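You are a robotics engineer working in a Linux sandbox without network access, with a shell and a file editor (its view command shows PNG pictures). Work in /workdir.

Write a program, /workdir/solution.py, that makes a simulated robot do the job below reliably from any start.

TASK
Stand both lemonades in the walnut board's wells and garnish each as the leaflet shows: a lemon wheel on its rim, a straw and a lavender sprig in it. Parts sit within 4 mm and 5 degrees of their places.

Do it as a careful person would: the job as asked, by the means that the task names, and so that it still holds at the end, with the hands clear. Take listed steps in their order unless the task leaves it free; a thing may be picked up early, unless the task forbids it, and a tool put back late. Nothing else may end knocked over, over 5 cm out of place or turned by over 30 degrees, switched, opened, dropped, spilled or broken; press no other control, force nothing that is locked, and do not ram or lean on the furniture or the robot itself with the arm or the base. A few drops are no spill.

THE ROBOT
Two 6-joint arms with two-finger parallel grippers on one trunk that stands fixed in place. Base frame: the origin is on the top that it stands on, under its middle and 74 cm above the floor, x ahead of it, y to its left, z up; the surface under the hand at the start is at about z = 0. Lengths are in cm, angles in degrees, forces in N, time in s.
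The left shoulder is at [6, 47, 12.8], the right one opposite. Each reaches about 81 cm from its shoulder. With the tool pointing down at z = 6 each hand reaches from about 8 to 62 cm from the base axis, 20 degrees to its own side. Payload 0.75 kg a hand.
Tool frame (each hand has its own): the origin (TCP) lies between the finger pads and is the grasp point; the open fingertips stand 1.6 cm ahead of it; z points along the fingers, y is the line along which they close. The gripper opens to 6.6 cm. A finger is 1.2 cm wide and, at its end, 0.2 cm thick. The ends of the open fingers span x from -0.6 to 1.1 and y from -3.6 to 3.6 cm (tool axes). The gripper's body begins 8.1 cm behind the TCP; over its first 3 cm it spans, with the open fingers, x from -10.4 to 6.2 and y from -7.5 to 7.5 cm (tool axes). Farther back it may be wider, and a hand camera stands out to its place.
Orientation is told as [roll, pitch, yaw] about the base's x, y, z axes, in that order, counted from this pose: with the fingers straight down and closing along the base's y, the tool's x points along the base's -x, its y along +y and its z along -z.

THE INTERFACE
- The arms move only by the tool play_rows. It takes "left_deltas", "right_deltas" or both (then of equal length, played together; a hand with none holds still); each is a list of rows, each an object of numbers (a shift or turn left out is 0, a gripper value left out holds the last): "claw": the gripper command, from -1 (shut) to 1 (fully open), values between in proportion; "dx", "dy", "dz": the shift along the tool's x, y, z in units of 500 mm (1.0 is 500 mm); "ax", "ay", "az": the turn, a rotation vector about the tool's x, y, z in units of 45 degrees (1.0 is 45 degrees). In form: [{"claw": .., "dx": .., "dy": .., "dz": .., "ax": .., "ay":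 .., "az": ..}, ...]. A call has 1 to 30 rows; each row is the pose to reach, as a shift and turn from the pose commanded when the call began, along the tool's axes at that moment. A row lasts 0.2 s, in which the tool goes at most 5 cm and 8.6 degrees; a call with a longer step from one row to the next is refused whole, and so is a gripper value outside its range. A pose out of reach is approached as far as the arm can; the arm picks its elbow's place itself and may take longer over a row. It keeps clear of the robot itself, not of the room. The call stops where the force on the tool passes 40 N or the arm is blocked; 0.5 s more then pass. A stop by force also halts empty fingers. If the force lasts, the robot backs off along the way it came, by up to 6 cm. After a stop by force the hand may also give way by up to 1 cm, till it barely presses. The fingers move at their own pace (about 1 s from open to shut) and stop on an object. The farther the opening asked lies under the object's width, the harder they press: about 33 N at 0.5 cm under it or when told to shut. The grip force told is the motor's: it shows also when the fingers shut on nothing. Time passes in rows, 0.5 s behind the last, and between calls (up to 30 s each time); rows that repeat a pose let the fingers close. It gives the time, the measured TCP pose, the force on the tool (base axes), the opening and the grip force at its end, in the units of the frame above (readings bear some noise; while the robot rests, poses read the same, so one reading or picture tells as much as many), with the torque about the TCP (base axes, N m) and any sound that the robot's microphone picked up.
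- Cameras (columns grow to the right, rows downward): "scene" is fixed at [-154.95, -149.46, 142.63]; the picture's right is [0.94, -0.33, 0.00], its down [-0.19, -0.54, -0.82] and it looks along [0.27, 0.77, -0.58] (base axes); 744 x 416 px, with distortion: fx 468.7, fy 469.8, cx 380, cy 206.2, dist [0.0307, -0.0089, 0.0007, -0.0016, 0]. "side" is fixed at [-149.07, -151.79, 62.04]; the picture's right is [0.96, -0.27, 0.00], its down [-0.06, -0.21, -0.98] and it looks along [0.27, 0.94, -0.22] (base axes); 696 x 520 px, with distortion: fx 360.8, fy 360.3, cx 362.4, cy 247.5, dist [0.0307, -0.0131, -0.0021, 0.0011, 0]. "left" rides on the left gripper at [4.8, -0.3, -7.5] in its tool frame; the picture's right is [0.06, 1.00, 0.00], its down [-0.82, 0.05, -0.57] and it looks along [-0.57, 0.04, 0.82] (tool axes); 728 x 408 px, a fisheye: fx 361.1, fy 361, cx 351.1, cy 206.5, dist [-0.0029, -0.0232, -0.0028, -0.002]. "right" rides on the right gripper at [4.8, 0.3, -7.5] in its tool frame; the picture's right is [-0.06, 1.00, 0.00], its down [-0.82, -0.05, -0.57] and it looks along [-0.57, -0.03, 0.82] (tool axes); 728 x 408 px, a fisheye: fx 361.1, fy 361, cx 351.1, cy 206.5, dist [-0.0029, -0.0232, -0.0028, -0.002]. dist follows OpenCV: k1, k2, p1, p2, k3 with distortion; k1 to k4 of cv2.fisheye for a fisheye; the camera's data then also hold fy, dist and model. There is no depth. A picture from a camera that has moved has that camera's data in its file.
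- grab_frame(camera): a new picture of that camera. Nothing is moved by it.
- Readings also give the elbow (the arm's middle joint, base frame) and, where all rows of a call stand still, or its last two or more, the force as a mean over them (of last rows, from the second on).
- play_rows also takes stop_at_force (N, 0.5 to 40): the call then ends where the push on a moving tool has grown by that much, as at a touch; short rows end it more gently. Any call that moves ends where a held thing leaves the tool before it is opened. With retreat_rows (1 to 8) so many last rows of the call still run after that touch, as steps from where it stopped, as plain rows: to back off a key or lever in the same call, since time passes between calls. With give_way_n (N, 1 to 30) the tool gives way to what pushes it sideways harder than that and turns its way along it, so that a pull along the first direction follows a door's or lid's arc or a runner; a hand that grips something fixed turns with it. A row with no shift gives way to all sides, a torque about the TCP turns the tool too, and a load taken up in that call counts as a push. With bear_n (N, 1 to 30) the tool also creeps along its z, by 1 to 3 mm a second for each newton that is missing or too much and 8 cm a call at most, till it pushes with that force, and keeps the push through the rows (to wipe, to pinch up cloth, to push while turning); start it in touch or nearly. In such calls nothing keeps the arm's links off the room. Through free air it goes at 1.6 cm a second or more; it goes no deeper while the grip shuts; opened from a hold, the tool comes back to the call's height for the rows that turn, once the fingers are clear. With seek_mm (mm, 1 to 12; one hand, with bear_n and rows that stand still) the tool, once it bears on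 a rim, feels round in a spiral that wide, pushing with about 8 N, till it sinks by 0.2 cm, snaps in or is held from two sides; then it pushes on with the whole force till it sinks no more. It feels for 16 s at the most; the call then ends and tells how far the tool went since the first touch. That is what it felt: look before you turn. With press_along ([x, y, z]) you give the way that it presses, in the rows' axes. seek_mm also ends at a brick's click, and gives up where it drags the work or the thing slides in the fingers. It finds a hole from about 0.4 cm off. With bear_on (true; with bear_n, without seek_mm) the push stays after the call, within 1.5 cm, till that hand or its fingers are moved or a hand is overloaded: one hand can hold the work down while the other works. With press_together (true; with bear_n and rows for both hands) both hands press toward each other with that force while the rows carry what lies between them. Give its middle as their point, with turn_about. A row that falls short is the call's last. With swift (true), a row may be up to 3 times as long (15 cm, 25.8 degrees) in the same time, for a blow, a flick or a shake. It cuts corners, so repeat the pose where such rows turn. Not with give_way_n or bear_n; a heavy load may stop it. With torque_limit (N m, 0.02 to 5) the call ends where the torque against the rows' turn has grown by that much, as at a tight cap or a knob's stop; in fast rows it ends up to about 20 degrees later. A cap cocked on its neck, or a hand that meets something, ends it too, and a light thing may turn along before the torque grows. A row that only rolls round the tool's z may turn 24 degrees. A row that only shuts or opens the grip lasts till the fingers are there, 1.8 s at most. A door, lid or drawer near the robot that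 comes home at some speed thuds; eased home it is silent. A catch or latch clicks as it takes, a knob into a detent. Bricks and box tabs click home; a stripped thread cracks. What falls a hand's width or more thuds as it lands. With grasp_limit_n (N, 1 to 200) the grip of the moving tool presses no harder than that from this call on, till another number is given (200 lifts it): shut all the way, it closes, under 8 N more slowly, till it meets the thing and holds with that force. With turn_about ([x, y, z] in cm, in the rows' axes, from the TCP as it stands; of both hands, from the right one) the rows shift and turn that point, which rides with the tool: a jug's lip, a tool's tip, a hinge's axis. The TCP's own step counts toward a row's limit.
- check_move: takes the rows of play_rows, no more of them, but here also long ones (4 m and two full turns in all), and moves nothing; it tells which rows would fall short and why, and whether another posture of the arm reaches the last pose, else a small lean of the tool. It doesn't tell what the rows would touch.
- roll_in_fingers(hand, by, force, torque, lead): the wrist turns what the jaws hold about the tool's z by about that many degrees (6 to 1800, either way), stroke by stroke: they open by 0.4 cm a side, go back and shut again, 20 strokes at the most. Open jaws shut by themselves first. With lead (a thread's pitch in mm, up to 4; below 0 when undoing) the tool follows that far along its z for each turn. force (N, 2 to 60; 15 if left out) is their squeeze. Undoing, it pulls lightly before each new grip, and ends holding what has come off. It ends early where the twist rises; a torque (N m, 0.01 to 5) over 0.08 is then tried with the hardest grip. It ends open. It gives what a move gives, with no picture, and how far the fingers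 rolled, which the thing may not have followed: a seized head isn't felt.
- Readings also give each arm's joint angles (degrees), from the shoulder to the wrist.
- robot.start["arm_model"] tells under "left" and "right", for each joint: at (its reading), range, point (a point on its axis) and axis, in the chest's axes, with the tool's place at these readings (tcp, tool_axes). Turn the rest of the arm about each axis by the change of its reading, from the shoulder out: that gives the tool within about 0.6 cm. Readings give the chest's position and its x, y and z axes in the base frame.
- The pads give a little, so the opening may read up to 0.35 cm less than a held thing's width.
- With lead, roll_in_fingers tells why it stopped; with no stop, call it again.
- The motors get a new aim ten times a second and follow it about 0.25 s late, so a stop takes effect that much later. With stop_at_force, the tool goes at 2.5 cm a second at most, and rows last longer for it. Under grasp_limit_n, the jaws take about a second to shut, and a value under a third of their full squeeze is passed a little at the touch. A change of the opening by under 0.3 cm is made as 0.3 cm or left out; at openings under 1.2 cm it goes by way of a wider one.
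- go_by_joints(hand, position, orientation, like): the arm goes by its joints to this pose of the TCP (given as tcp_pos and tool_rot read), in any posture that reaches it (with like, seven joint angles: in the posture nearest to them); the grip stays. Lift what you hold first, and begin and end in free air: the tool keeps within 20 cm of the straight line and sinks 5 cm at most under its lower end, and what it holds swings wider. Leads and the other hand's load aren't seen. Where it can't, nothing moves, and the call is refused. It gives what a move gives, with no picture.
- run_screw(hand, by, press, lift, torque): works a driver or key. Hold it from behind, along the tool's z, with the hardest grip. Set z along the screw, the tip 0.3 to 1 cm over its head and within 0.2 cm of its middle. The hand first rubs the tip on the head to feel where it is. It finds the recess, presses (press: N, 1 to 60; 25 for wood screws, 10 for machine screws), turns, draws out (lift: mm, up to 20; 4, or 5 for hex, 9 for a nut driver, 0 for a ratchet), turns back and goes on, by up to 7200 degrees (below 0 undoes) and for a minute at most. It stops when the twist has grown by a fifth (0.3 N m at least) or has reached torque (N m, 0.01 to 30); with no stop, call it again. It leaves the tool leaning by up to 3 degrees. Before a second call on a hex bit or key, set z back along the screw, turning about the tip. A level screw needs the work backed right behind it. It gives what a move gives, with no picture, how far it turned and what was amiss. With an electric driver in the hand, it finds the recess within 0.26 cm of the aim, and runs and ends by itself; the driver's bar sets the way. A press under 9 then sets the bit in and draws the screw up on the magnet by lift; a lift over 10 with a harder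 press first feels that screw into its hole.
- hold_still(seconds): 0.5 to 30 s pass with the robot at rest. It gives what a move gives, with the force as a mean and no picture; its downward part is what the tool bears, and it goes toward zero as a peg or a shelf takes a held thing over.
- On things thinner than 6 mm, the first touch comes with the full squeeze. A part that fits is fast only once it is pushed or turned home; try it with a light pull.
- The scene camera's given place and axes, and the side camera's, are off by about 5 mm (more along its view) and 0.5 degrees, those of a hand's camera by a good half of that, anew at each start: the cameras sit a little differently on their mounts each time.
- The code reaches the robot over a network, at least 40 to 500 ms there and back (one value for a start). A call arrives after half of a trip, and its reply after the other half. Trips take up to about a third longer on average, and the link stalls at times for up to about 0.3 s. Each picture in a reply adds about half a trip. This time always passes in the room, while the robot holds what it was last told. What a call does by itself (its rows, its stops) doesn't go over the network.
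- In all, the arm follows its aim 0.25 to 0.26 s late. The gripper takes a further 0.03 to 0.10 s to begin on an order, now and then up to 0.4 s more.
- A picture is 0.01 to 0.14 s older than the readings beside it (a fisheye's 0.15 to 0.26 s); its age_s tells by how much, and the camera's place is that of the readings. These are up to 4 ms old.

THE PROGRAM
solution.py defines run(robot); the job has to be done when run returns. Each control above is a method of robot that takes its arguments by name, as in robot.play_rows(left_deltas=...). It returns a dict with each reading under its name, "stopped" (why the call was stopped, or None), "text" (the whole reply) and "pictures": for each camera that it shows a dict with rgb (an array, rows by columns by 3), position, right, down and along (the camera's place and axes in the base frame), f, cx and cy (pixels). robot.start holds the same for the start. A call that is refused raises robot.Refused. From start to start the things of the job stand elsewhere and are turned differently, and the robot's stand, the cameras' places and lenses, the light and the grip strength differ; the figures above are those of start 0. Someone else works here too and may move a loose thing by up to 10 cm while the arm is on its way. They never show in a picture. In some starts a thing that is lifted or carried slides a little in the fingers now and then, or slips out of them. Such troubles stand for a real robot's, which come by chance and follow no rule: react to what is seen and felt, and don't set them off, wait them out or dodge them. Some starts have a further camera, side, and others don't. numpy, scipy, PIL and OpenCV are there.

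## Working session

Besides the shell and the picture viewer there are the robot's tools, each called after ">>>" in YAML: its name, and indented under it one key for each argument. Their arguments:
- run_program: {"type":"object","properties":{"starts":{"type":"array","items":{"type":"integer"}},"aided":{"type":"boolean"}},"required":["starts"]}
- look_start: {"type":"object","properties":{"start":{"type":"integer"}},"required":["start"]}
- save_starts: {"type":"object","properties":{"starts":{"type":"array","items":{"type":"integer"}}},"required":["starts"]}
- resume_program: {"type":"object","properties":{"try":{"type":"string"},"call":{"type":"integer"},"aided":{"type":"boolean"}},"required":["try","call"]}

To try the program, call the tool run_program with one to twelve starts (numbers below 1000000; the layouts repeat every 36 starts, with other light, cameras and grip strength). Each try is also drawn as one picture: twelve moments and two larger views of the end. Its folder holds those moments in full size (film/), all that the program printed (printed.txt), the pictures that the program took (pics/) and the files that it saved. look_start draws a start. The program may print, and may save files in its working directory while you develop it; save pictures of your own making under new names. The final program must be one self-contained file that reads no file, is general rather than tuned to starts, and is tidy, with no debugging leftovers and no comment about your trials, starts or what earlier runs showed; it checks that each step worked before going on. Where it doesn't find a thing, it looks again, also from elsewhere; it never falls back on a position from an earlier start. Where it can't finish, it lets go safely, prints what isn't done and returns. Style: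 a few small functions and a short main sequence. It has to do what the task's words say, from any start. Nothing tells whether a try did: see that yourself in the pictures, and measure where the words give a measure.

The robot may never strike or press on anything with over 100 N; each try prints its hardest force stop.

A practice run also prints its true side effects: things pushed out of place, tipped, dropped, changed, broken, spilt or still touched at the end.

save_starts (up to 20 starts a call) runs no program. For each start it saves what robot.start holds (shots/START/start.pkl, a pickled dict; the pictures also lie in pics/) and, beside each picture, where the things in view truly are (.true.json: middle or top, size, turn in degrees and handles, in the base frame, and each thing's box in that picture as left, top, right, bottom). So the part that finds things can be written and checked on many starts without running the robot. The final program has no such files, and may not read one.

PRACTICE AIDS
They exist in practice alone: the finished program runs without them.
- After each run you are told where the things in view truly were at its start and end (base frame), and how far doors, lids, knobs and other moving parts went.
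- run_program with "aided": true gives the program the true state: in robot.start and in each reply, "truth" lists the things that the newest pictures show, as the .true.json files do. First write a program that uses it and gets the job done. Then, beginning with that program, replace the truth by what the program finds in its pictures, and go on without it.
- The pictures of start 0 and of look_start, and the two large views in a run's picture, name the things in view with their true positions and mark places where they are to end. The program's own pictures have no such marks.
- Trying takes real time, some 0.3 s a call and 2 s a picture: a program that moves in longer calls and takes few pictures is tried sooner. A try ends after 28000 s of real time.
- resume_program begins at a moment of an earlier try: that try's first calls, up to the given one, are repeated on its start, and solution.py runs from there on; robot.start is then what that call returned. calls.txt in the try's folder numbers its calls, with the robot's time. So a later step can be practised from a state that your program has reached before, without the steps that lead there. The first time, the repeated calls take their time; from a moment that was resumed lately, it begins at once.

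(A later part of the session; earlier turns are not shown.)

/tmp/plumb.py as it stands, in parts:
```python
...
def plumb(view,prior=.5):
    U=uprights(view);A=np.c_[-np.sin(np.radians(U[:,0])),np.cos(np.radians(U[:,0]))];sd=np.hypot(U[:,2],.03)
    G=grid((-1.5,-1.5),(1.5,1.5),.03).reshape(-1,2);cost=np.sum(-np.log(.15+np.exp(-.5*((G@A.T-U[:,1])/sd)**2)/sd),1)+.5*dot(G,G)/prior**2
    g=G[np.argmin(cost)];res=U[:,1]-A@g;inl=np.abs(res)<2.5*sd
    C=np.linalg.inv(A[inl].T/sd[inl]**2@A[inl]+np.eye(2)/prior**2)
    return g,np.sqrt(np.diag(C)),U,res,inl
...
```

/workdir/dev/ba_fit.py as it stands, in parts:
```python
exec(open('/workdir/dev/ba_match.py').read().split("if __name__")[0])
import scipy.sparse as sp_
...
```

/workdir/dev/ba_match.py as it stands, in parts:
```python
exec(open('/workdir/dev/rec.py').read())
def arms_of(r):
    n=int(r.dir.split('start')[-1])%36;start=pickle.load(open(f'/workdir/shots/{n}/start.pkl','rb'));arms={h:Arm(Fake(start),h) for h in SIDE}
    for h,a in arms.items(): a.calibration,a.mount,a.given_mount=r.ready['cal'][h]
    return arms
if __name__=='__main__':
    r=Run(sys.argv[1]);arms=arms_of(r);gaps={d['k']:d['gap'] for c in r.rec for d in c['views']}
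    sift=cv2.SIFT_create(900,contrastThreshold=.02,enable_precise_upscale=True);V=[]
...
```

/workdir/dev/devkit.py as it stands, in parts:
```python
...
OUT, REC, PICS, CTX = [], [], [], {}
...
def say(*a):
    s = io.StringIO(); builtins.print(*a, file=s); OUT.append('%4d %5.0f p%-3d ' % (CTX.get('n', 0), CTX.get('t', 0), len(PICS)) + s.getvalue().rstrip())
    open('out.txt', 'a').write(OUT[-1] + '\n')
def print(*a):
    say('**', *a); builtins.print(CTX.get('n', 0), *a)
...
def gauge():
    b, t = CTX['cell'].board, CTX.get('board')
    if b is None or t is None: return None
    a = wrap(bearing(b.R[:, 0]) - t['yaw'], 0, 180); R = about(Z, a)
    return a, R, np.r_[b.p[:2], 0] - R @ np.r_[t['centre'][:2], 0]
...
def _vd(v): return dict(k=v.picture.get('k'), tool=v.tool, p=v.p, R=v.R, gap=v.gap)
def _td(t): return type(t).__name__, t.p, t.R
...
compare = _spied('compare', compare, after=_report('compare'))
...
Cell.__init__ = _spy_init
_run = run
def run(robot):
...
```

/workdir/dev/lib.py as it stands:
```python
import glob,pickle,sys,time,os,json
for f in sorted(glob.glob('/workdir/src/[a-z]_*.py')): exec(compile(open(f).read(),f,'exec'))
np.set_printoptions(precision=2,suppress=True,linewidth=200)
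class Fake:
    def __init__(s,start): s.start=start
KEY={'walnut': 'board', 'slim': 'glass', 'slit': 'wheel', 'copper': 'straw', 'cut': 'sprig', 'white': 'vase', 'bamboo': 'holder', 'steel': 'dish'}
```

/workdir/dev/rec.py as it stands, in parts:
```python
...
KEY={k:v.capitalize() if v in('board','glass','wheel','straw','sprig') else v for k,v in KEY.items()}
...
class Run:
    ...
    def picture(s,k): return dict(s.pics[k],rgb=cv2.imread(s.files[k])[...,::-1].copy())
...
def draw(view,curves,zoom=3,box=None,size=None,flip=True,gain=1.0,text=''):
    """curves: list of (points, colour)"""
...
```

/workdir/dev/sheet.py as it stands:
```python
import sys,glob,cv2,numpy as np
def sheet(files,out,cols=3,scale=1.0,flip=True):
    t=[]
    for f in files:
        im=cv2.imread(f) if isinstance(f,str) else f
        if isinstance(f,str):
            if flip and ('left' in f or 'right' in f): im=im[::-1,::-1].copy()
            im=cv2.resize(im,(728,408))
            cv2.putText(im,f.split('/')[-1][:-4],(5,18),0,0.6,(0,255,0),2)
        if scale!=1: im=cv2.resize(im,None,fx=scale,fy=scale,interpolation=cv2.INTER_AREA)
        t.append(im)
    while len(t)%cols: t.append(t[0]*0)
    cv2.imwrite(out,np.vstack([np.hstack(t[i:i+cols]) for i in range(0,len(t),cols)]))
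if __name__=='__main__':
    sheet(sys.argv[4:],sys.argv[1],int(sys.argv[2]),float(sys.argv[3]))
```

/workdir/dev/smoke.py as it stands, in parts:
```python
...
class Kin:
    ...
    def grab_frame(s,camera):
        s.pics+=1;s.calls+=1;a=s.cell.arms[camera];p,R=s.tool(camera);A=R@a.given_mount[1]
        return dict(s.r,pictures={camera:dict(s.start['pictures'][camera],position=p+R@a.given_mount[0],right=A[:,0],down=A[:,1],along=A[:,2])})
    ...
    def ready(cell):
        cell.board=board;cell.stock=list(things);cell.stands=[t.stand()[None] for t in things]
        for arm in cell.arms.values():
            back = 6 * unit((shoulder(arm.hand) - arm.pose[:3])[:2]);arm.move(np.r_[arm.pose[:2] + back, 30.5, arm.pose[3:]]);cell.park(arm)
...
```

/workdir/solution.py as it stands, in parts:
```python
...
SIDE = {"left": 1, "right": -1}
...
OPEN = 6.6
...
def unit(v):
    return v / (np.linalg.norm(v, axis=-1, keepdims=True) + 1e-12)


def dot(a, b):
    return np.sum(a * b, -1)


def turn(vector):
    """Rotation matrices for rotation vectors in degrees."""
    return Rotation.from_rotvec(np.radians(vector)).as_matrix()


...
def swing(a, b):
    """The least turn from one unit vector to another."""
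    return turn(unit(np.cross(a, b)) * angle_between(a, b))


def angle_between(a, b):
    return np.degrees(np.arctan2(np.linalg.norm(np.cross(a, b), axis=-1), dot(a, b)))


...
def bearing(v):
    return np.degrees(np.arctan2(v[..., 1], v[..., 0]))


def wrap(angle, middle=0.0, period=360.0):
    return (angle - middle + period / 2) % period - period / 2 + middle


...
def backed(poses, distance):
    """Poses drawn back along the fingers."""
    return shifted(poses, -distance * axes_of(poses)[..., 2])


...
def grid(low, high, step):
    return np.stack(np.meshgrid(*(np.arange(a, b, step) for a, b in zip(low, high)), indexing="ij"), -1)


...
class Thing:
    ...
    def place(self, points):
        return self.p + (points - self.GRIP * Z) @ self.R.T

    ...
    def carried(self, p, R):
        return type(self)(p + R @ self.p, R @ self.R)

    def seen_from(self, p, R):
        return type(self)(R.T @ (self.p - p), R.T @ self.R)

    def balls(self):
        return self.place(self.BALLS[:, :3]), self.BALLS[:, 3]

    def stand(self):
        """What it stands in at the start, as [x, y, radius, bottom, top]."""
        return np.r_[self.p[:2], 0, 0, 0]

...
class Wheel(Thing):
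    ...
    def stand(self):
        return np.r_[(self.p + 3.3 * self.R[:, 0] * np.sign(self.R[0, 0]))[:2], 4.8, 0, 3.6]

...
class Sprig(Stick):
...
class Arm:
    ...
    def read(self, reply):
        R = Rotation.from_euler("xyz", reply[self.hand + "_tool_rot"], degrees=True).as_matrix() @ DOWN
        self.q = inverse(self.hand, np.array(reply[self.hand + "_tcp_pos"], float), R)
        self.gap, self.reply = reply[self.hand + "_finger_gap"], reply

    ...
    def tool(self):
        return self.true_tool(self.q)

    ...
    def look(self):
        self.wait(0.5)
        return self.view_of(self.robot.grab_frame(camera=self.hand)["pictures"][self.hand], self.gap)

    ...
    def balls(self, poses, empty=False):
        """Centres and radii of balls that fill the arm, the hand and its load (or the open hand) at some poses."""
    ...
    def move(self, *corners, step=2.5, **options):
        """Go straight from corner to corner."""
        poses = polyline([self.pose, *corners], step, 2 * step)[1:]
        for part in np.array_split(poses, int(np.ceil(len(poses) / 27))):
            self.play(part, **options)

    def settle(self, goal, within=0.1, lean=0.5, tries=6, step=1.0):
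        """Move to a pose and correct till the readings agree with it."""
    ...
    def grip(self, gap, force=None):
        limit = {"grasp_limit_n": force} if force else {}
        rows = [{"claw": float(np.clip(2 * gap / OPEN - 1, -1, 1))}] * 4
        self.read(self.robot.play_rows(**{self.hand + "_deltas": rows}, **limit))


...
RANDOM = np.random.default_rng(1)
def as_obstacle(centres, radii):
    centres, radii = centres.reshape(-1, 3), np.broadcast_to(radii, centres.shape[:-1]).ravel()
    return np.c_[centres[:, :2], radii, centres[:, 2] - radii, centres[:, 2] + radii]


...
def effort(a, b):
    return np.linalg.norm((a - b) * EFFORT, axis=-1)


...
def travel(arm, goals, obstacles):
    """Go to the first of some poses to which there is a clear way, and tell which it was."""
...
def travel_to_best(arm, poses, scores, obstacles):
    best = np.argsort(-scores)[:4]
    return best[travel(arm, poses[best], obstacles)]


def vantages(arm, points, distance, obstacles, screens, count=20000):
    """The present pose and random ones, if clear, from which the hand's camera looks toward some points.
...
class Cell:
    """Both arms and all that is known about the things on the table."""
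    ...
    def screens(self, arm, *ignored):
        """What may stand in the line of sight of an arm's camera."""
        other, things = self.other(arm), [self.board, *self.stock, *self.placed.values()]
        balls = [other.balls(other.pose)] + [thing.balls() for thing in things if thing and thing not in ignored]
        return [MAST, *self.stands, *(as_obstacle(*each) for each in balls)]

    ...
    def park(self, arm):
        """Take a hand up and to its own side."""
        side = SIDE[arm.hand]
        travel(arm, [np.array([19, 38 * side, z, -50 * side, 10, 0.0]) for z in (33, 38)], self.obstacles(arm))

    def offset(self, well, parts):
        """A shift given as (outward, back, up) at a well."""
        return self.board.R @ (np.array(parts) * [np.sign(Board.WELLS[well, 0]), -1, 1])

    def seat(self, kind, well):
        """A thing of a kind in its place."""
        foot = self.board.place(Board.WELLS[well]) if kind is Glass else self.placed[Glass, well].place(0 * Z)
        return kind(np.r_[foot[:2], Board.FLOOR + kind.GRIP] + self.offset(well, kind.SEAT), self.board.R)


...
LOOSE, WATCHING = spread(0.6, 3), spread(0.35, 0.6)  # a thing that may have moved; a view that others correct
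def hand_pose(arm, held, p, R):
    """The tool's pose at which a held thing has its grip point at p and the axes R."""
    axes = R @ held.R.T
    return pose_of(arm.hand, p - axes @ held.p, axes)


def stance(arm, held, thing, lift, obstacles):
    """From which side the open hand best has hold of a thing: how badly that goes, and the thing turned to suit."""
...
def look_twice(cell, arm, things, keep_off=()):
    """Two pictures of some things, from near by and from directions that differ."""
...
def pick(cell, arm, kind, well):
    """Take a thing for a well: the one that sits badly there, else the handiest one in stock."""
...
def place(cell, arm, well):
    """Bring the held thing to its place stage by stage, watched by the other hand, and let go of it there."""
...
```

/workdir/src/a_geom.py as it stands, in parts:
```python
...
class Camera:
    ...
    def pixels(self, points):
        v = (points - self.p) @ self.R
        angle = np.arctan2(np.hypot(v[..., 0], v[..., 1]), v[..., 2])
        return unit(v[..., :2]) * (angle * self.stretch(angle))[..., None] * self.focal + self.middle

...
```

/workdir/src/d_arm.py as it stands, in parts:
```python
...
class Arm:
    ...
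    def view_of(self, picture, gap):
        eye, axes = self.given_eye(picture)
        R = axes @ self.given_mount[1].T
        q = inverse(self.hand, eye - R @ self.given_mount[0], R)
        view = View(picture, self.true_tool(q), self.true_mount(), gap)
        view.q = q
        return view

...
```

```bash
cd /workdir && grep '!!' runs/015_start0/out.txt | head; cat >> dev/devkit.py <<'E'
def _snap(cell):
    L = lambda t: (type(t).__name__, t.p.tolist(), t.R.tolist())
    return dict(board=L(cell.board), stock=[L(t) for t in cell.stock], stands=[s.tolist() for s in cell.stands], placed={(k.__name__, w): L(t) for (k, w), t in cell.placed.items()},
                arms={h: (a.calibration.tolist(), [m.tolist() for m in a.mount], [m.tolist() for m in a.given_mount], a.slack.tolist(), a.held and L(a.held)) for h, a in cell.arms.items()}, tboard=CTX.get('board'))
def snap(cell): open('snaps.txt', 'a').write(repr((CTX.get('n', 0), _snap(cell))) + '\n')
def restore(robot):
    T = lambda d: globals()[d[0]](np.array(d[1]), np.array(d[2]))
    CTX['n'], s = SNAP
    robot.start = dict(robot.start, pictures={h: robot.grab_frame(camera=h)['pictures'][h] for h in SIDE})
    cell = Cell(robot); cell.board = T(s['board']); cell.stock = [T(t) for t in s['stock']]; cell.stands = [np.array(x) for x in s['stands']]
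    cell.placed = {(globals()[k], w): T(t) for (k, w), t in s['placed'].items()}; CTX['board'] = s['tboard']
    for h, a in cell.arms.items():
        c, m, g, sl, held = s['arms'][h]; a.calibration, a.mount, a.given_mount, a.slack, a.held = np.array(c), tuple(map(np.array, m)), tuple(map(np.array, g)), np.array(sl), held and T(held)
    CTX['ready'] = dict(call=CTX['n'], board=_td(cell.board), stock=[], cal={h: (a.calibration, a.mount, a.given_mount) for h, a in cell.arms.items()})
    return cell
def true_one(name, near):
    g = gauge(); T = [t for t in PICS[-1]['truth'] if KEY.get(t['name'].split()[0]) == name]
    t = min(T, key=lambda t: np.linalg.norm(g[1] @ t['centre'] + g[2] - near)); return dict(t, at=g[1] @ t['centre'] + g[2])
def scan(arm, pivot, probes=13):
    """The held stick's true direction in tool axes, from where the true tilt's rounding flips."""
    thing = arm.held.carried(*arm.tool); name = type(thing).__name__; foot = thing.place(pivot * Z); R0 = swing(thing.R[:, 2], Z) @ thing.R
    G = grid((-1.5, -1.5), (1.5, 1.5), .02).reshape(-1, 2); post = np.exp(-dot(G, G) / 2); D = turn(np.c_[-G[:, 1], G[:, 0], 0 * G[:, 0]]) @ Z
    Rt = R0 @ arm.held.R.T; D = D @ Rt
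    for _ in range(probes):
        mean = post @ G / post.sum(); C = (G - mean).T * post @ (G - mean) / post.sum(); u = np.linalg.eigh(C)[1][:, 1] * RANDOM.choice([-1, 1])
        lean = -mean + .5 * u; R = turn(np.r_[-lean[1], lean[0], 0]) @ R0
        arm.settle(hand_pose(arm, arm.held, foot + (thing.GRIP - pivot) * R[:, 2], R), .2, .12, 3, .3); arm.look()
        t = true_one(name, thing.place(11 * Z))['tilt']; tilt = angle_between(D @ arm.tool[1].T, Z)
        post = post * (.002 + 1 / (1 + np.exp(np.clip((np.abs(tilt - t) - .5) / .015, -50, 50))))
    mean = post @ G / post.sum(); say('SCAN: true lean when taken for upright', mean, 'sd', np.sqrt(post @ (G - mean) ** 2 / post.sum()))
    d = unit(post @ D); REC.append(dict(tag='scan', d=d, k=len(PICS), views=[])); return d
E
sed -i 's/^add = _spied.*/add = _spied("add", add, before=lambda cell, kind, well, *a, **k: (snap(cell), say("ADD", kind.__name__, well)), after=lambda r, *a, **k: say("ADDED", r))/' dev/devkit.py
sed -i 's/^_run = run$/_run = run\nif "lab" in globals(): _run = lambda robot: lab(restore(robot))/' dev/devkit.py
cat > /tmp/mksnap.py <<'E'
exec(open('/workdir/dev/rec.py').read())
r=Run('015_start0');L=lambda d:(d[0],d[1].tolist(),d[2].tolist());placed={}
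for w,i in((0,47),(1,55)):
    o={d[0]:d for d in r.rec[i]['out']}
    for k in('Glass','Wheel','Straw'): placed[k,w]=L(o[k] if k=='Wheel' else(k,np.r_[o[k][1][:2],12.3 if k=='Glass' else 20.3],np.eye(3)))
s=dict(board=L(r.ready['board']),stock=[L(d) for d in r.ready['stock'] if d[0]=='Sprig'],stands=[thing(d).stand()[None].tolist() for d in r.ready['stock']],placed=placed,
 arms={h:(c.tolist(),[x.tolist() for x in m],[x.tolist() for x in g],[0]*6,None) for h,(c,m,g) in r.ready['cal'].items()},tboard=[t for t in r.pics[140]['truth'] if 'board' in t['name']][0])
open(r.dir+'/snaps.txt','w').write(repr((693,s))+'\n')
E
python3 /tmp/mksnap.py; cat > dev/mk.sh <<'E'
#!/bin/bash
# usage: mk.sh [final | lab.py try call]  -> solution.py, with the dev kit unless final
cd /workdir
if [ "$1" = final ]; then cat src/[a-z]_*.py > solution.py; else cat src/[a-z]_*.py ${1:+dev/$1} dev/devkit.py > solution.py; fi
if [ -n "$2" ]; then echo "SNAP = $(grep "^($3," runs/$2/snaps.txt | tail -1)" >> solution.py; fi
python3 -m py_compile solution.py
E
cat > dev/lab1.py <<'E'


def lab(cell):
    arm, watcher = cell.arms['left'], cell.arms['right']
    for well in (1, 0):
        cell.park(watcher); pick(cell, arm, Sprig, well); kind = Sprig
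        axes = stance(arm, arm.held, cell.seat(kind, well), 16.5, cell.obstacles(arm))[1].R
        pose_at = lambda stage: hand_pose(arm, arm.held, cell.seat(kind, well).p + cell.offset(well, stage), axes)
        travel(arm, [pose_at(kind.STAGES[0])], cell.obstacles(arm)); arm.settle(pose_at(kind.STAGES[0]))
        thing = arm.held.carried(*arm.tool); base = cell.placed[Glass, well]
        way = np.vstack([np.linspace(arm.pose, pose_at(0 * Z), 4), [backed(pose_at(0 * Z), 8)]]); off = [as_obstacle(*arm.balls(way, empty=True))]
        thing = compare(cell, well, look_twice(cell, watcher, [thing, base], off) + [arm.look()], [thing], LOOSE); arm.held = thing.seen_from(*arm.tool)
        arm.settle(pose_at((0, 0, 16.5))); arm.settle(pose_at((0, 0, 14.5)), .1, .2); thing = arm.held.carried(*arm.tool)
        marks = np.vstack([thing.place(np.outer([0, 3, 15.5, 17.7], Z)), cell.placed[Straw, well].place(np.outer([11, 15, 20], Z)), base.place(base.MARKS[2:])])
        obstacles = cell.obstacles(watcher) + off
        poses, eyes, seen = vantages(watcher, marks, (15, 32), obstacles, cell.screens(watcher, base, cell.placed[Straw, well], cell.placed[Wheel, well]), 40000)
        ok = seen.all(1); poses, eyes = poses[ok], eyes[ok]; az = wrap(bearing(eyes - marks.mean(0)), -90); say('azimuths', np.percentile(az, [0, 5, 50, 95, 100]), len(az)); views = []
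        for a in np.linspace(np.percentile(az, 1), np.percentile(az, 99), 10):
            try: travel_to_best(watcher, poses, -np.abs(az - a) - .3 * np.linalg.norm(eyes - marks.mean(0), axis=1) - .05 * effort(watcher.pose, poses), obstacles); views.append(watcher.look())
            except Trouble as e: say(e)
        views.append(arm.look())
        REC.append(dict(tag='round', views=[_vd(v) for v in views], things=[_td(t) for t in [thing, cell.board, *cell.placed.values()]], spreads=None, gauge=gauge(), held=_td(arm.held), well=well))
        d = scan(arm, 0)
        arm.held = Sprig(arm.held.p, swing(arm.held.R[:, 2], d) @ arm.held.R); arm.settle(pose_at((0, 0, 14.5)), .1, .2); arm.settle(pose_at((0, 0, 1)), .07, .2, step=.5)
        d = scan(arm, 17)
        arm.held = Sprig(arm.held.p, swing(arm.held.R[:, 2], d) @ arm.held.R); arm.settle(pose_at((0, 0, .6)), .07, .2, step=.5); arm.look()
        t = true_one('Sprig', marks[0]); say(t); dz = 2.2 - t['foot_top_z'][0]; snap(cell)
        arm.settle(pose_at((0, 0, .6 + dz)), .07, .12, 20, .3); arm.look(); say(true_one('Sprig', marks[0]))
        thing = arm.held.carried(*arm.tool); arm.held = None; arm.grip(OPEN); arm.look(); say(true_one('Sprig', marks[0])); cell.placed[Sprig, well] = thing
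        arm.move(backed(arm.pose, 8), step=0.8); arm.look(); say(true_one('Sprig', marks[0]))
E
dev/mk.sh lab1.py 015_start0 693
```

```text
(no output)
```

>>> resume_program:
  try: "015_start0"
  call: 693
  aided: true

```text
start 0: the program ran to its end; ended at 2150 s after 471 calls; force stops 0; side effects: none; picture: runs/016_start0/film.png
truly, at the start (base frame, cm): walnut serving board middle [20.1, -0.5, 0.9], turned -94.0 degrees; slim lemonade glass middle [15.6, 18.7, 7.5], turned -124.0 degrees; slit lemon wheel middle [6.9, -22.1, 3.2], turned -32.0 degrees; copper straw middle [25.2, -22.7, 10.6], turned -79.0 degrees; cut lavender sprig middle [27.7, 19.5, 11.2], turned -91.0 degrees; slim lemonade glass middle [11.2, 33.9, 7.5], turned -74.0 degrees; slit lemon wheel middle [3.9, -26.8, 3.2], turned -32.0 degrees; copper straw middle [26.3, -28.1, 10.6], turned -79.0 degrees; cut lavender sprig middle [35.2, 28.8, 11.2], turned -111.0 degrees; leaflet middle [42.7, -6.6, 13.3], turned -89.0 degrees; white bud vase middle [27.1, 22.0, 3.5], turned -90.0 degrees; bamboo straw holder middle [25.7, -25.4, 2.5], turned -79.0 degrees; white bud vase middle [35.0, 31.4, 3.5], turned -109.0 degrees; steel garnish dish middle [8.2, -26.2, 1.8], turned -122.0 degrees
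truly, at the end (base frame, cm): walnut serving board middle [20.2, -0.5, 0.9], turned -94.0 degrees; slim lemonade glass middle [19.6, -6.5, 8.3], turned -112.0 degrees; slit lemon wheel middle [20.8, 8.2, 15.4], turned -94.0 degrees; copper straw middle [20.3, -6.1, 12.0], turned -65.0 degrees; cut lavender sprig middle [18.7, -4.6, 13.4], turned -93.0 degrees; slim lemonade glass middle [20.6, 5.5, 8.3], turned -109.0 degrees; slit lemon wheel middle [19.5, -9.3, 15.4], turned -94.0 degrees; copper straw middle [21.5, 4.8, 12.0], turned -62.0 degrees; cut lavender sprig middle [19.7, 5.1, 13.6], turned -99.0 degrees; leaflet middle [42.7, -6.6, 13.3], turned -89.0 degrees; white bud vase middle [27.1, 22.0, 3.5], turned -90.0 degrees; bamboo straw holder middle [25.7, -25.4, 2.5], turned -79.0 degrees; white bud vase middle [35.0, 31.4, 3.5], turned -109.0 degrees; steel garnish dish middle [8.2, -26.2, 1.8], turned -122.0 degrees
```

```bash
cd /workdir && awk '!/settle/ || /settle 1[0-9]|settle 20/ {print; next} {l=$0} ' runs/016_start0/out.txt | grep -v sight | cut -c1-230; grep -B1 "grip 6.6\|'name'" runs/016_start0/out.txt | grep settle | cut -c1-120
```

```text
 697  1420 p2     grip 6.6 left [ 10.53   5.39  17.39 -51.49  18.76 -18.85] F [-1.2, -1.0, 0.3] gap 6.59
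 715  1456 p7     grip 0 left [ 27.94  15.6   21.29 -65.16  25.63   8.69] F [1.2, -1.1, 0.4] gap 0.99
 730  1484 p10    compare #4 Sprig at [16.91 -4.88 30.1 ] tilt 0.63 | err [ 0.18 -0.22 -0.1 ] true tilt 0 | q 39:44/47:58/20:28 77:151/52:120/0:0 54:117/55:96/0:0 56:79/39:65/0:0 77:96/29:71/0:0 sd 0.12 0.32
 738  1496 p10  azimuths [-169.53 -154.88  -79.3   -23.19   12.01] 615
 836  1664 p34  SCAN: true lean when taken for upright [-0.06 -0.1 ] sd [0.05 0.06]
 902  1751 p47  SCAN: true lean when taken for upright [ 0.05 -0.31] sd [0.05 0.04]
 908  1758 p48  {'name': 'cut lavender sprig', 'centre': [18.8, -5.8, 14.1], 'size': [1.2, 1.2, 23.0], 'yaw': -93.0, 'tilt': 0, 'foot_top_z': [2.6, 25.6], 'at': array([18.63, -6.06, 14.1 ])}
 928  1788 p48     settle 20 [ 0.06 -0.11  0.22] [-0.46 -0.01  0.25] F [0.2, 1.5, 0.0]
 930  1789 p49  {'name': 'cut lavender sprig', 'centre': [18.7, -6.1, 14.0], 'size': [1.2, 1.2, 23.0], 'yaw': -93.0, 'tilt': 1, 'foot_top_z': [2.5, 25.6], 'at': array([18.53, -6.37, 14.  ])}
 931  1791 p49    grip 6.6 left [ 18.46  -5.72  24.98 -64.36  49.09  -0.21] F [-0.6, -1.0, 1.0] gap 6.59
 933  1793 p50  {'name': 'cut lavender sprig', 'centre': [18.7, -4.6, 13.4], 'size': [1.2, 1.2, 23.0], 'yaw': -93.0, 'tilt': 8, 'foot_top_z': [1.9, 24.9], 'at': array([18.53, -4.87, 13.4 ])}
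 936  1798 p51  {'name': 'cut lavender sprig', 'centre': [18.7, -4.6, 13.4], 'size': [1.2, 1.2, 23.0], 'yaw': -93.0, 'tilt': 8, 'foot_top_z': [1.9, 24.9], 'at': array([18.53, -4.87, 13.4 ])}
 939  1809 p51    grip 6.6 left [ 15.98  -0.33  30.25 -63.68  49.39  -0.4 ] F [0.0, -0.9, -0.4] gap 6.59
 957  1841 p56    grip 0 left [ 35.46  25.11  21.03 -57.84  35.14  18.05] F [1.2, -0.9, 0.5] gap 0.98
 972  1872 p59    compare #12 Sprig at [17.38  3.09 30.34] tilt 1.19 | err [ 0.16 -0.14  0.04] true tilt 1 | q 42:57/36:54/22:27 79:141/56:114/0:0 71:113/62:111/0:0 18:65/33:79/0:0 65:96/72:96/0:0 sd 0.15 0.26
 982  1888 p59  azimuths [-153.78 -132.94  -76.5   -35.01   -5.81] 650
1078  2032 p83  SCAN: true lean when taken for upright [ 1.03 -0.7 ] sd [0.05 0.07]
1147  2127 p96  SCAN: true lean when taken for upright [ 0.48 -0.15] sd [0.06 0.06]
1155  2137 p97  {'name': 'cut lavender sprig', 'centre': [19.7, 5.1, 13.8], 'size': [1.2, 1.2, 23.0], 'yaw': -99.0, 'tilt': 0, 'foot_top_z': [2.3, 25.3], 'at': array([19.51,  4.84, 13.8 ])}
1158  2140 p98  {'name': 'cut lavender sprig', 'centre': [19.7, 5.1, 13.8], 'size': [1.2, 1.2, 23.0], 'yaw': -99.0, 'tilt': 0, 'foot_top_z': [2.2, 25.3], 'at': array([19.51,  4.84, 13.8 ])}
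1159  2143 p98    grip 6.6 left [ 19.17   5.3   24.56 -34.29  57.7    0.88] F [-0.1, -0.3, -0.7] gap 6.55
1161  2144 p99  {'name': 'cut lavender sprig', 'centre': [19.7, 5.1, 13.6], 'size': [1.2, 1.2, 23.0], 'yaw': -99.0, 'tilt': 0, 'foot_top_z': [2.1, 25.1], 'at': array([19.51,  4.84, 13.6 ])}
1164  2149 p100 {'name': 'cut lavender sprig', 'centre': [19.7, 5.1, 13.6], 'size': [1.2, 1.2, 23.0], 'yaw': -99.0, 'tilt': 0, 'foot_top_z': [2.1, 25.1], 'at': array([19.51,  4.84, 13.6 ])}
1164  2149 p100 real 802 s cpu 21
 906  1757 p47     settle 4 [ 0.04 -0.01 -0.04] [-0.06  0.09  0.44] F [0.7, -2.9, 1.8]
 928  1788 p48     settle 20 [ 0.06 -0.11  0.22] [-0.46 -0.01  0.25] F [0.2, 1.5, 0.0]
1153  2136 p96     settle 6 [ 0.04 -0.   -0.14] [0.16 0.02 0.09] F [-0.7, -0.3, 0.1]
1156  2139 p97     settle 1 [ 0.04  0.01 -0.05] [0.05 0.07 0.22] F [0.4, -1.4, 0.9]
```

```bash
cd /workdir && cat > /tmp/f.py <<'E'
_s=lambda f:open(f).read().rsplit("\nif __name__",1)[0];exec(_s("/workdir/dev/ba_match.py"));exec(_s("/tmp/plumb.py"))
r=Run('016_start0');arms=arms_of(r);a=arms['left']
for c in [c for c in r.rec if c['tag']=='round']:
    k0=c['views'][-1]['k'];held=thing(c['held']);ref=None
    for k in list(range(k0,k0+29,2)):
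        v=a.view_of(r.picture(k),1.0);s=held.carried(*v.tool);g=cv2.cvtColor(v.picture['rgb'],cv2.COLOR_RGB2GRAY).astype(np.float32);out=[]
        f=np.log(v.picture['rgb'].astype(np.float32)+8);f=np.clip(f[...,2]-f[...,1],0.1,1)
        if ref is None: ref=f
        for z in(18.3,20,22):
            u=v.pixels(s.place(z*Z)[None])[0].round().astype(int);h=14
            if not(h+4<u[1]<408-h-4): out.append('--');continue
            m=cv2.matchTemplate(f[u[1]-h-4:u[1]+h+5,u[0]-h-4:u[0]+h+5],ref[u[1]-h:u[1]+h+1,u[0]-h:u[0]+h+1],cv2.TM_CCOEFF_NORMED);i,j=np.unravel_index(m[1:-1,1:-1].argmax(),(7,7));i+=1;j+=1
            sub=lambda a,b,c:.5*(a-c)/(a+c-2*b);out.append(np.array([j-4+sub(*m[i,j-1:j+2]),i-4+sub(*m[i-1:i+2,j])]))
        gp,sd,U,res,inl=plumb(v);print(k,'z %.1f'%v.tool[0][2],'q',v.q.round(0),*out,'up',gp,sd,inl.sum())
E
python3 /tmp/f.py
```

```text
20 z 39.3 q [ 81.  10.  58. -12.  63.  19.] [-0.03  0.01] [0. 0.] [-0.01  0.  ] up [-0.3  -0.24] [0.06 0.14] 11
22 z 39.3 q [ 80.  12.  55. -11.  66.  18.] [-0.08  0.08] [-0.09 -0.17] [-0.04  0.03] up [-0.12  0.06] [0.1  0.24] 8
24 z 39.1 q [ 80.  10.  57. -11.  64.  19.] [-0.06 -0.01] [-0.12 -0.2 ] [-0.22  0.04] up [-0.3  -0.09] [0.07 0.16] 9
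26 z 38.8 q [ 80.  10.  58. -11.  63.  19.] [-0.02  0.03] [-0.14 -0.2 ] [-0.16  0.07] up [-0.39 -0.39] [0.06 0.12] 9
28 z 39.0 q [ 81.  11.  57. -11.  64.  19.] [0.61 0.09] [0.21 0.04] [-0.22 -0.42] up [-0.3  -0.36] [0.06 0.12] 9
30 z 39.6 q [ 80.  12.  54. -11.  67.  19.] [0.19 0.08] [-0.18 -0.08] [-0.16 -0.26] up [-0.39 -0.27] [0.06 0.14] 10
32 z 39.1 q [ 81.  10.  58. -11.  63.  19.] [-0.93 -0.52] [-0.76 -0.37] [ 0.32 -0.4 ] up [-0.3  -0.03] [0.12 0.26] 10
34 z 25.6 q [ 81.   6.  90. -20.  37.  31.] [ 0.02 -0.82] [-0.06 -0.73] [-0.28 -0.57] up [-0.03  0.33] [0.07 0.16] 10
36 z 25.1 q [ 80.   6.  90. -18.  36.  31.] [ 0.72 -0.38] [ 0.15 -0.24] [-0.25 -0.46] up [-0.15 -0.03] [0.08 0.17] 10
38 z 25.3 q [ 80.   6.  90. -18.  37.  30.] [ 0.51 -0.12] [ 0.16 -0.  ] [-0.27 -0.47] up [-0.12  0.39] [0.06 0.14] 12
40 z 25.1 q [ 80.   6.  91. -18.  36.  30.] [-0.75 -0.72] [-0.4  -0.98] [ 0.2  -0.84] up [-0.09  0.24] [0.06 0.12] 9
42 z 25.6 q [ 81.   6.  90. -18.  37.  30.] [ 0.01 -0.86] [-0.12 -0.85] [-0.2  -0.86] up [-0.18  0.24] [0.07 0.15] 9
44 z 25.5 q [ 81.   6.  90. -18.  37.  30.] [ 0.01 -1.03] [-0.19 -0.91] [-0.02 -0.88] up [-0.21  0.24] [0.07 0.14] 7
46 z 25.2 q [ 80.   6.  90. -18.  37.  30.] [-0.02 -1.09] [-0.24 -0.99] [-0.07 -1.08] up [-0.06  0.3 ] [0.06 0.13] 11
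48 z 24.9 q [ 81.   6.  91. -19.  35.  32.] [0.43 0.14] [-0.02  0.03] [-0.27 -0.46] up [-0.45 -0.42] [0.07 0.15] 8
69 z 38.4 q [ 90.  -7.  84. -44.  69.  62.] [ 0.   -0.01] [-0.    0.01] [0.08 0.01] up [-0.15  0.03] [0.16 0.49] 3
71 z 38.0 q [ 91.  -7.  85. -45.  69.  63.] [-0.45 -7.64] [-0.93 -5.68] [-0.01 -3.95] up [-0.27  0.  ] [0.14 0.49] 2
73 z 38.0 q [ 90.  -7.  86. -45.  69.  63.] [-0.41 -9.86] [-1.48 -6.2 ] [-0.16 -4.08] up [0.66 0.12] [0.26 0.49] 2
75 z 38.3 q [ 92.  -7.  86. -47.  69.  64.] [-0.24 -8.99] [-1.04 -8.41] [ 1.48 -5.56] up [-0.24 -0.03] [0.15 0.49] 2
77 z 38.2 q [ 91.  -8.  87. -47.  68.  64.] [ -0.14 -13.11] [-1.14 -6.66] [ 0.63 -4.43] up [-0.03 -0.03] [0.18 0.49] 1
79 z 38.1 q [ 92.  -7.  87. -47.  69.  65.] [ -0.05 -11.19] [-1.31 -6.83] [ -0.13 -14.32] up [0.27 0.06] [0.31 0.49] 1
81 z 38.2 q [ 91.  -7.  86. -46.  69.  63.] [ -0.1  -18.99] [-1.22 -6.58] [  2.35 -11.15] up [0.09 0.06] [0.16 0.49] 1
83 z 25.0 q [ 91.  -6. 111. -58.  54.  88.] [ 0.09 53.58] [-4.7  19.32] [1.12 2.01] up [-0.15 -0.03] [0.18 0.43] 4
85 z 24.9 q [ 91.  -6. 111. -58.  54.  88.] [  0.27 -83.94] [-5.97  9.04] [0.19 3.45] up [-0.24  0.45] [0.13 0.41] 4
87 z 25.0 q [ 91.  -6. 111. -59.  53.  88.] [  0.57 -20.82] [-7.57 28.32] [1.06 1.76] up [-0.3   0.33] [0.13 0.39] 5
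89 z 25.0 q [ 91.  -6. 111. -57.  54.  87.] [ 0.37 21.42] [-6.86 14.89] [0.77 1.65] up [-0.12  0.12] [0.15 0.43] 4
91 z 24.9 q [ 91.  -6. 111. -58.  54.  87.] [  0.13 216.55] [-5.44 15.37] [1.32 2.05] up [-0.3  -0.09] [0.11 0.21] 6
93 z 24.9 q [ 91.  -6. 111. -58.  53.  88.] [ 0.27 28.75] [-6.97 12.77] [0.99 1.36] up [-0.12  0.48] [0.13 0.43] 4
95 z 24.8 q [ 91.  -6. 111. -58.  53.  88.] [ 0.13 16.37] [-4.96  9.87] [0.9  2.17] up [-0.15  0.18] [0.16 0.44] 4
97 z 24.5 q [ 91.  -6. 111. -58.  53.  89.] [ 0.08 11.75] [-4.27 20.71] [0.4  3.35] up [-0.15 -0.12] [0.11 0.34] 5
```

```bash
cd /workdir && cat > /tmp/g.py <<'E'
_s=lambda f:open(f).read().rsplit("\nif __name__",1)[0];exec(_s("/workdir/dev/ba_match.py"))
r=Run('016_start0');arms=arms_of(r);a=arms['left'];S=[]
def track(f,ref,u,h=14,w=16):
    if not(h+w<u[1]<408-h): return np.array([np.nan]*2)
    f=np.pad(f,((0,w+2),(0,0)),'edge')
    m=cv2.matchTemplate(f[u[1]-h-w:u[1]+h+w+1,u[0]-h-w:u[0]+h+w+1],ref[u[1]-h:u[1]+h+1,u[0]-h:u[0]+h+1],cv2.TM_CCOEFF_NORMED);i,j=np.unravel_index(m[1:-1,1:-1].argmax(),(2*w-1,2*w-1));i+=1;j+=1
    sub=lambda a,b,c:.5*(a-c)/(a+c-2*b);return np.array([j-w+sub(*m[i,j-1:j+2]),i-w+sub(*m[i-1:i+2,j])])
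for c in [c for c in r.rec if c['tag']=='round']:
    k0=c['views'][-1]['k'];held=thing(c['held']);ref=None
    for k in [k0,k0-11]+list(range(k0+1,k0+14))+list(range(k0+14,k0+29,3)):
        v=a.view_of(r.picture(k),1.0);s=held.carried(*v.tool);g=np.log(cv2.cvtColor(v.picture['rgb'],cv2.COLOR_RGB2GRAY).astype(np.float32)+8)
        f=np.log(v.picture['rgb'].astype(np.float32)+8);f=np.clip(f[...,2]-f[...,1],0.1,1)
        if ref is None: ref=f;gref=g
        out=[track(f,ref,v.pixels(s.place(z*Z)[None])[0].round().astype(int)) for z in(18.4,20,22)]
        t=[t for t in r.pics[k]['truth'] if 'sprig' in t['name'] and t['centre'][2]>12][-1]
        print(k,*[o.round(1) for o in out],'hand lean',np.degrees(s.R[:2,2]).round(1),t['tilt'],'foot %.2f'%s.place(0*Z)[2],t['foot_top_z'][0])
        if k-k0 in(0,2,8,12,20): S.append(draw(v,[(s.place(np.outer([17.7,21.6,23],Z)),(0,0,255))],2,(290,0,130,290)))
cv2.imwrite('/tmp/s.png',np.vstack([np.hstack(S[:5]),np.hstack(S[5:])]))
E
python3 /tmp/g.py
```

```text
20 [-0.  0.] [0. 0.] [-0.  0.] hand lean [-0.3  0.5] 0 foot 16.80 16.9
9 [-0.3  0.6] [0.1 0.3] [-0.4  0.4] hand lean [0.6 0. ] 0 foot 18.54 18.6
21 [-0.1 -0. ] [-0. -0.] [-0.  -0.2] hand lean [-0.5  0.1] 1 foot 16.66 16.8
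22 [-0.1  0.1] [-0.1 -0.2] [-0.  0.] hand lean [-0.1 -0.5] 1 foot 16.82 16.9
23 [-0.1  0. ] [-0.  -0.1] [-0.2 -0.1] hand lean [ 0.5 -0. ] 0 foot 16.62 16.7
24 [-0.1 -0. ] [-0.1 -0.2] [-0.2  0. ] hand lean [0.1 0.3] 0 foot 16.61 16.7
25 [-0.1 -0. ] [-0.2 -0.3] [-0.3 -0. ] hand lean [ 0.  -0.3] 1 foot 16.89 17.0
26 [-0.  0.] [-0.1 -0.2] [-0.2  0.1] hand lean [-0.  0.] 0 foot 16.35 16.5
27 [0.6 0. ] [0.2 0. ] [-0.8 -0.6] hand lean [ 0.6 -0.1] 1 foot 16.94 17.0
28 [0.6 0.1] [0.2 0. ] [-0.2 -0.4] hand lean [-0.3 -0.2] 0 foot 16.48 16.6
29 [0.4 0.2] [0.2 0.1] [-0.2 -0.2] hand lean [0.5 0.4] 1 foot 16.45 16.6
30 [0.2 0.1] [-0.2 -0.1] [-0.2 -0.3] hand lean [ 0.4 -0.4] 1 foot 17.14 17.2
31 [-0.3 -0.1] [-0.3 -0.2] [ 0.1 -0.1] hand lean [ 0.2 -0.3] 1 foot 16.93 17.0
32 [-0.9 -0.5] [-0.8 -0.4] [ 0.3 -0.4] hand lean [-0.2  0.5] 0 foot 16.59 16.7
33 [-0.9 -0.6] [-0.7 -0.6] [ 0.1 -0.5] hand lean [-0.7  0.5] 1 foot 16.73 16.8
34 [ 0.  -0.8] [-0.1 -0.7] [-0.3 -0.6] hand lean [-0.6  0.3] 1 foot 3.08 3.2
37 [ 0.8 -0.2] [ 0.2 -0.1] [-0.3 -0.7] hand lean [-0.   0.5] 0 foot 2.65 2.8
40 [-0.7 -0.7] [-0.4 -1. ] [ 0.2 -0.8] hand lean [0.5 0.6] 1 foot 2.65 2.7
43 [ 0.1 -1.1] [-0.2 -1. ] [ 0.  -1.4] hand lean [ 0.3 -0.1] 1 foot 2.96 3.0
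46 [-0.  -1.1] [-0.2 -1. ] [-0.1 -1.1] hand lean [0.5 0. ] 1 foot 2.69 2.8
69 [-0. -0.] [-0.  0.] [0.1 0. ] hand lean [0.1 0. ] 0 foot 16.29 16.4
58 [-0.1  0.5] [-0.   0.6] [ 1.3 -0.6] hand lean [ 1.  -0.5] 1 foot 18.77 18.8
70 [-0. -0.] [0.1 0. ] [ 0.1 -0.2] hand lean [-0.7 -0.1] 1 foot 16.39 16.4
71 [-0.4 -5.4] [-0.4 -4.9] [ 2.1 -7.7] hand lean [-0.3 -0.1] 1 foot 15.92 15.8
72 [-0.2 -5.6] [-0.5 -5. ] [ 2.  -7.9] hand lean [-0.2 -0.8] 2 foot 16.22 16.2
73 [-0.3 -5.6] [-0.7 -5.1] [ 2.2 -8.8] hand lean [0.2 0.4] 1 foot 15.94 15.8
74 [-0.1 -5.9] [-0.5 -5.2] [-12.9  -6.8] hand lean [-1.1  0.4] 0 foot 16.09 16.0
75 [-0.2 -5.9] [-0.4 -5.4] [ 2.7 -9.7] hand lean [-1.6  0.6] 1 foot 16.28 16.2
76 [-0.2 -5.8] [-0.6 -5.2] [ 2.1 -8.8] hand lean [-0.3  0.5] 1 foot 16.10 16.0
77 [-0.2 -5.9] [-0.5 -5.2] [ 2.2 -8.8] hand lean [-1.1  1. ] 0 foot 16.13 16.0
78 [-0.4 -5.9] [-0.4 -5.3] [ 2.4 -8.6] hand lean [-0.8  0.2] 1 foot 16.23 16.1
79 [-0.1 -6. ] [-0.6 -5.2] [ 2.9 -9.5] hand lean [-1.4  0.5] 0 foot 16.03 15.9
80 [-0.4 -6. ] [-0.5 -5.3] [ 2.2 -8.9] hand lean [-0.7  0.2] 1 foot 16.13 16.1
81 [-0.1 -6. ] [-0.4 -5.2] [ 2.2 -8.1] hand lean [-0.8  0.1] 1 foot 16.09 16.0
82 [-0.3 -6. ] [-0.5 -5.5] [ 0.4 -5.8] hand lean [-1.3  0.8] 0 foot 16.12 16.0
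83 [  0.2 -10.3] [-0.3 -9.4] [ 5.1 16.1] hand lean [-1.7  0.8] 0 foot 2.96 2.7
86 [  0.6 -10.6] [-0.5 -9.3] [  2.7 -13.5] hand lean [-1.3  1.2] 0 foot 2.85 2.6
89 [  0.4 -11. ] [-0.2 -9.9] [  1.2 -13. ] hand lean [-1.4  0.5] 0 foot 2.92 2.7
92 [ 0.5 -9.8] [-0.4 -8.7] [-15.7 -11. ] hand lean [-1.   1.1] 1 foot 2.74 2.5
95 [  0.2 -10. ] [-0.3 -8.7] [  2.6 -14.6] hand lean [-1.3  1.2] 0 foot 2.75 2.6
```

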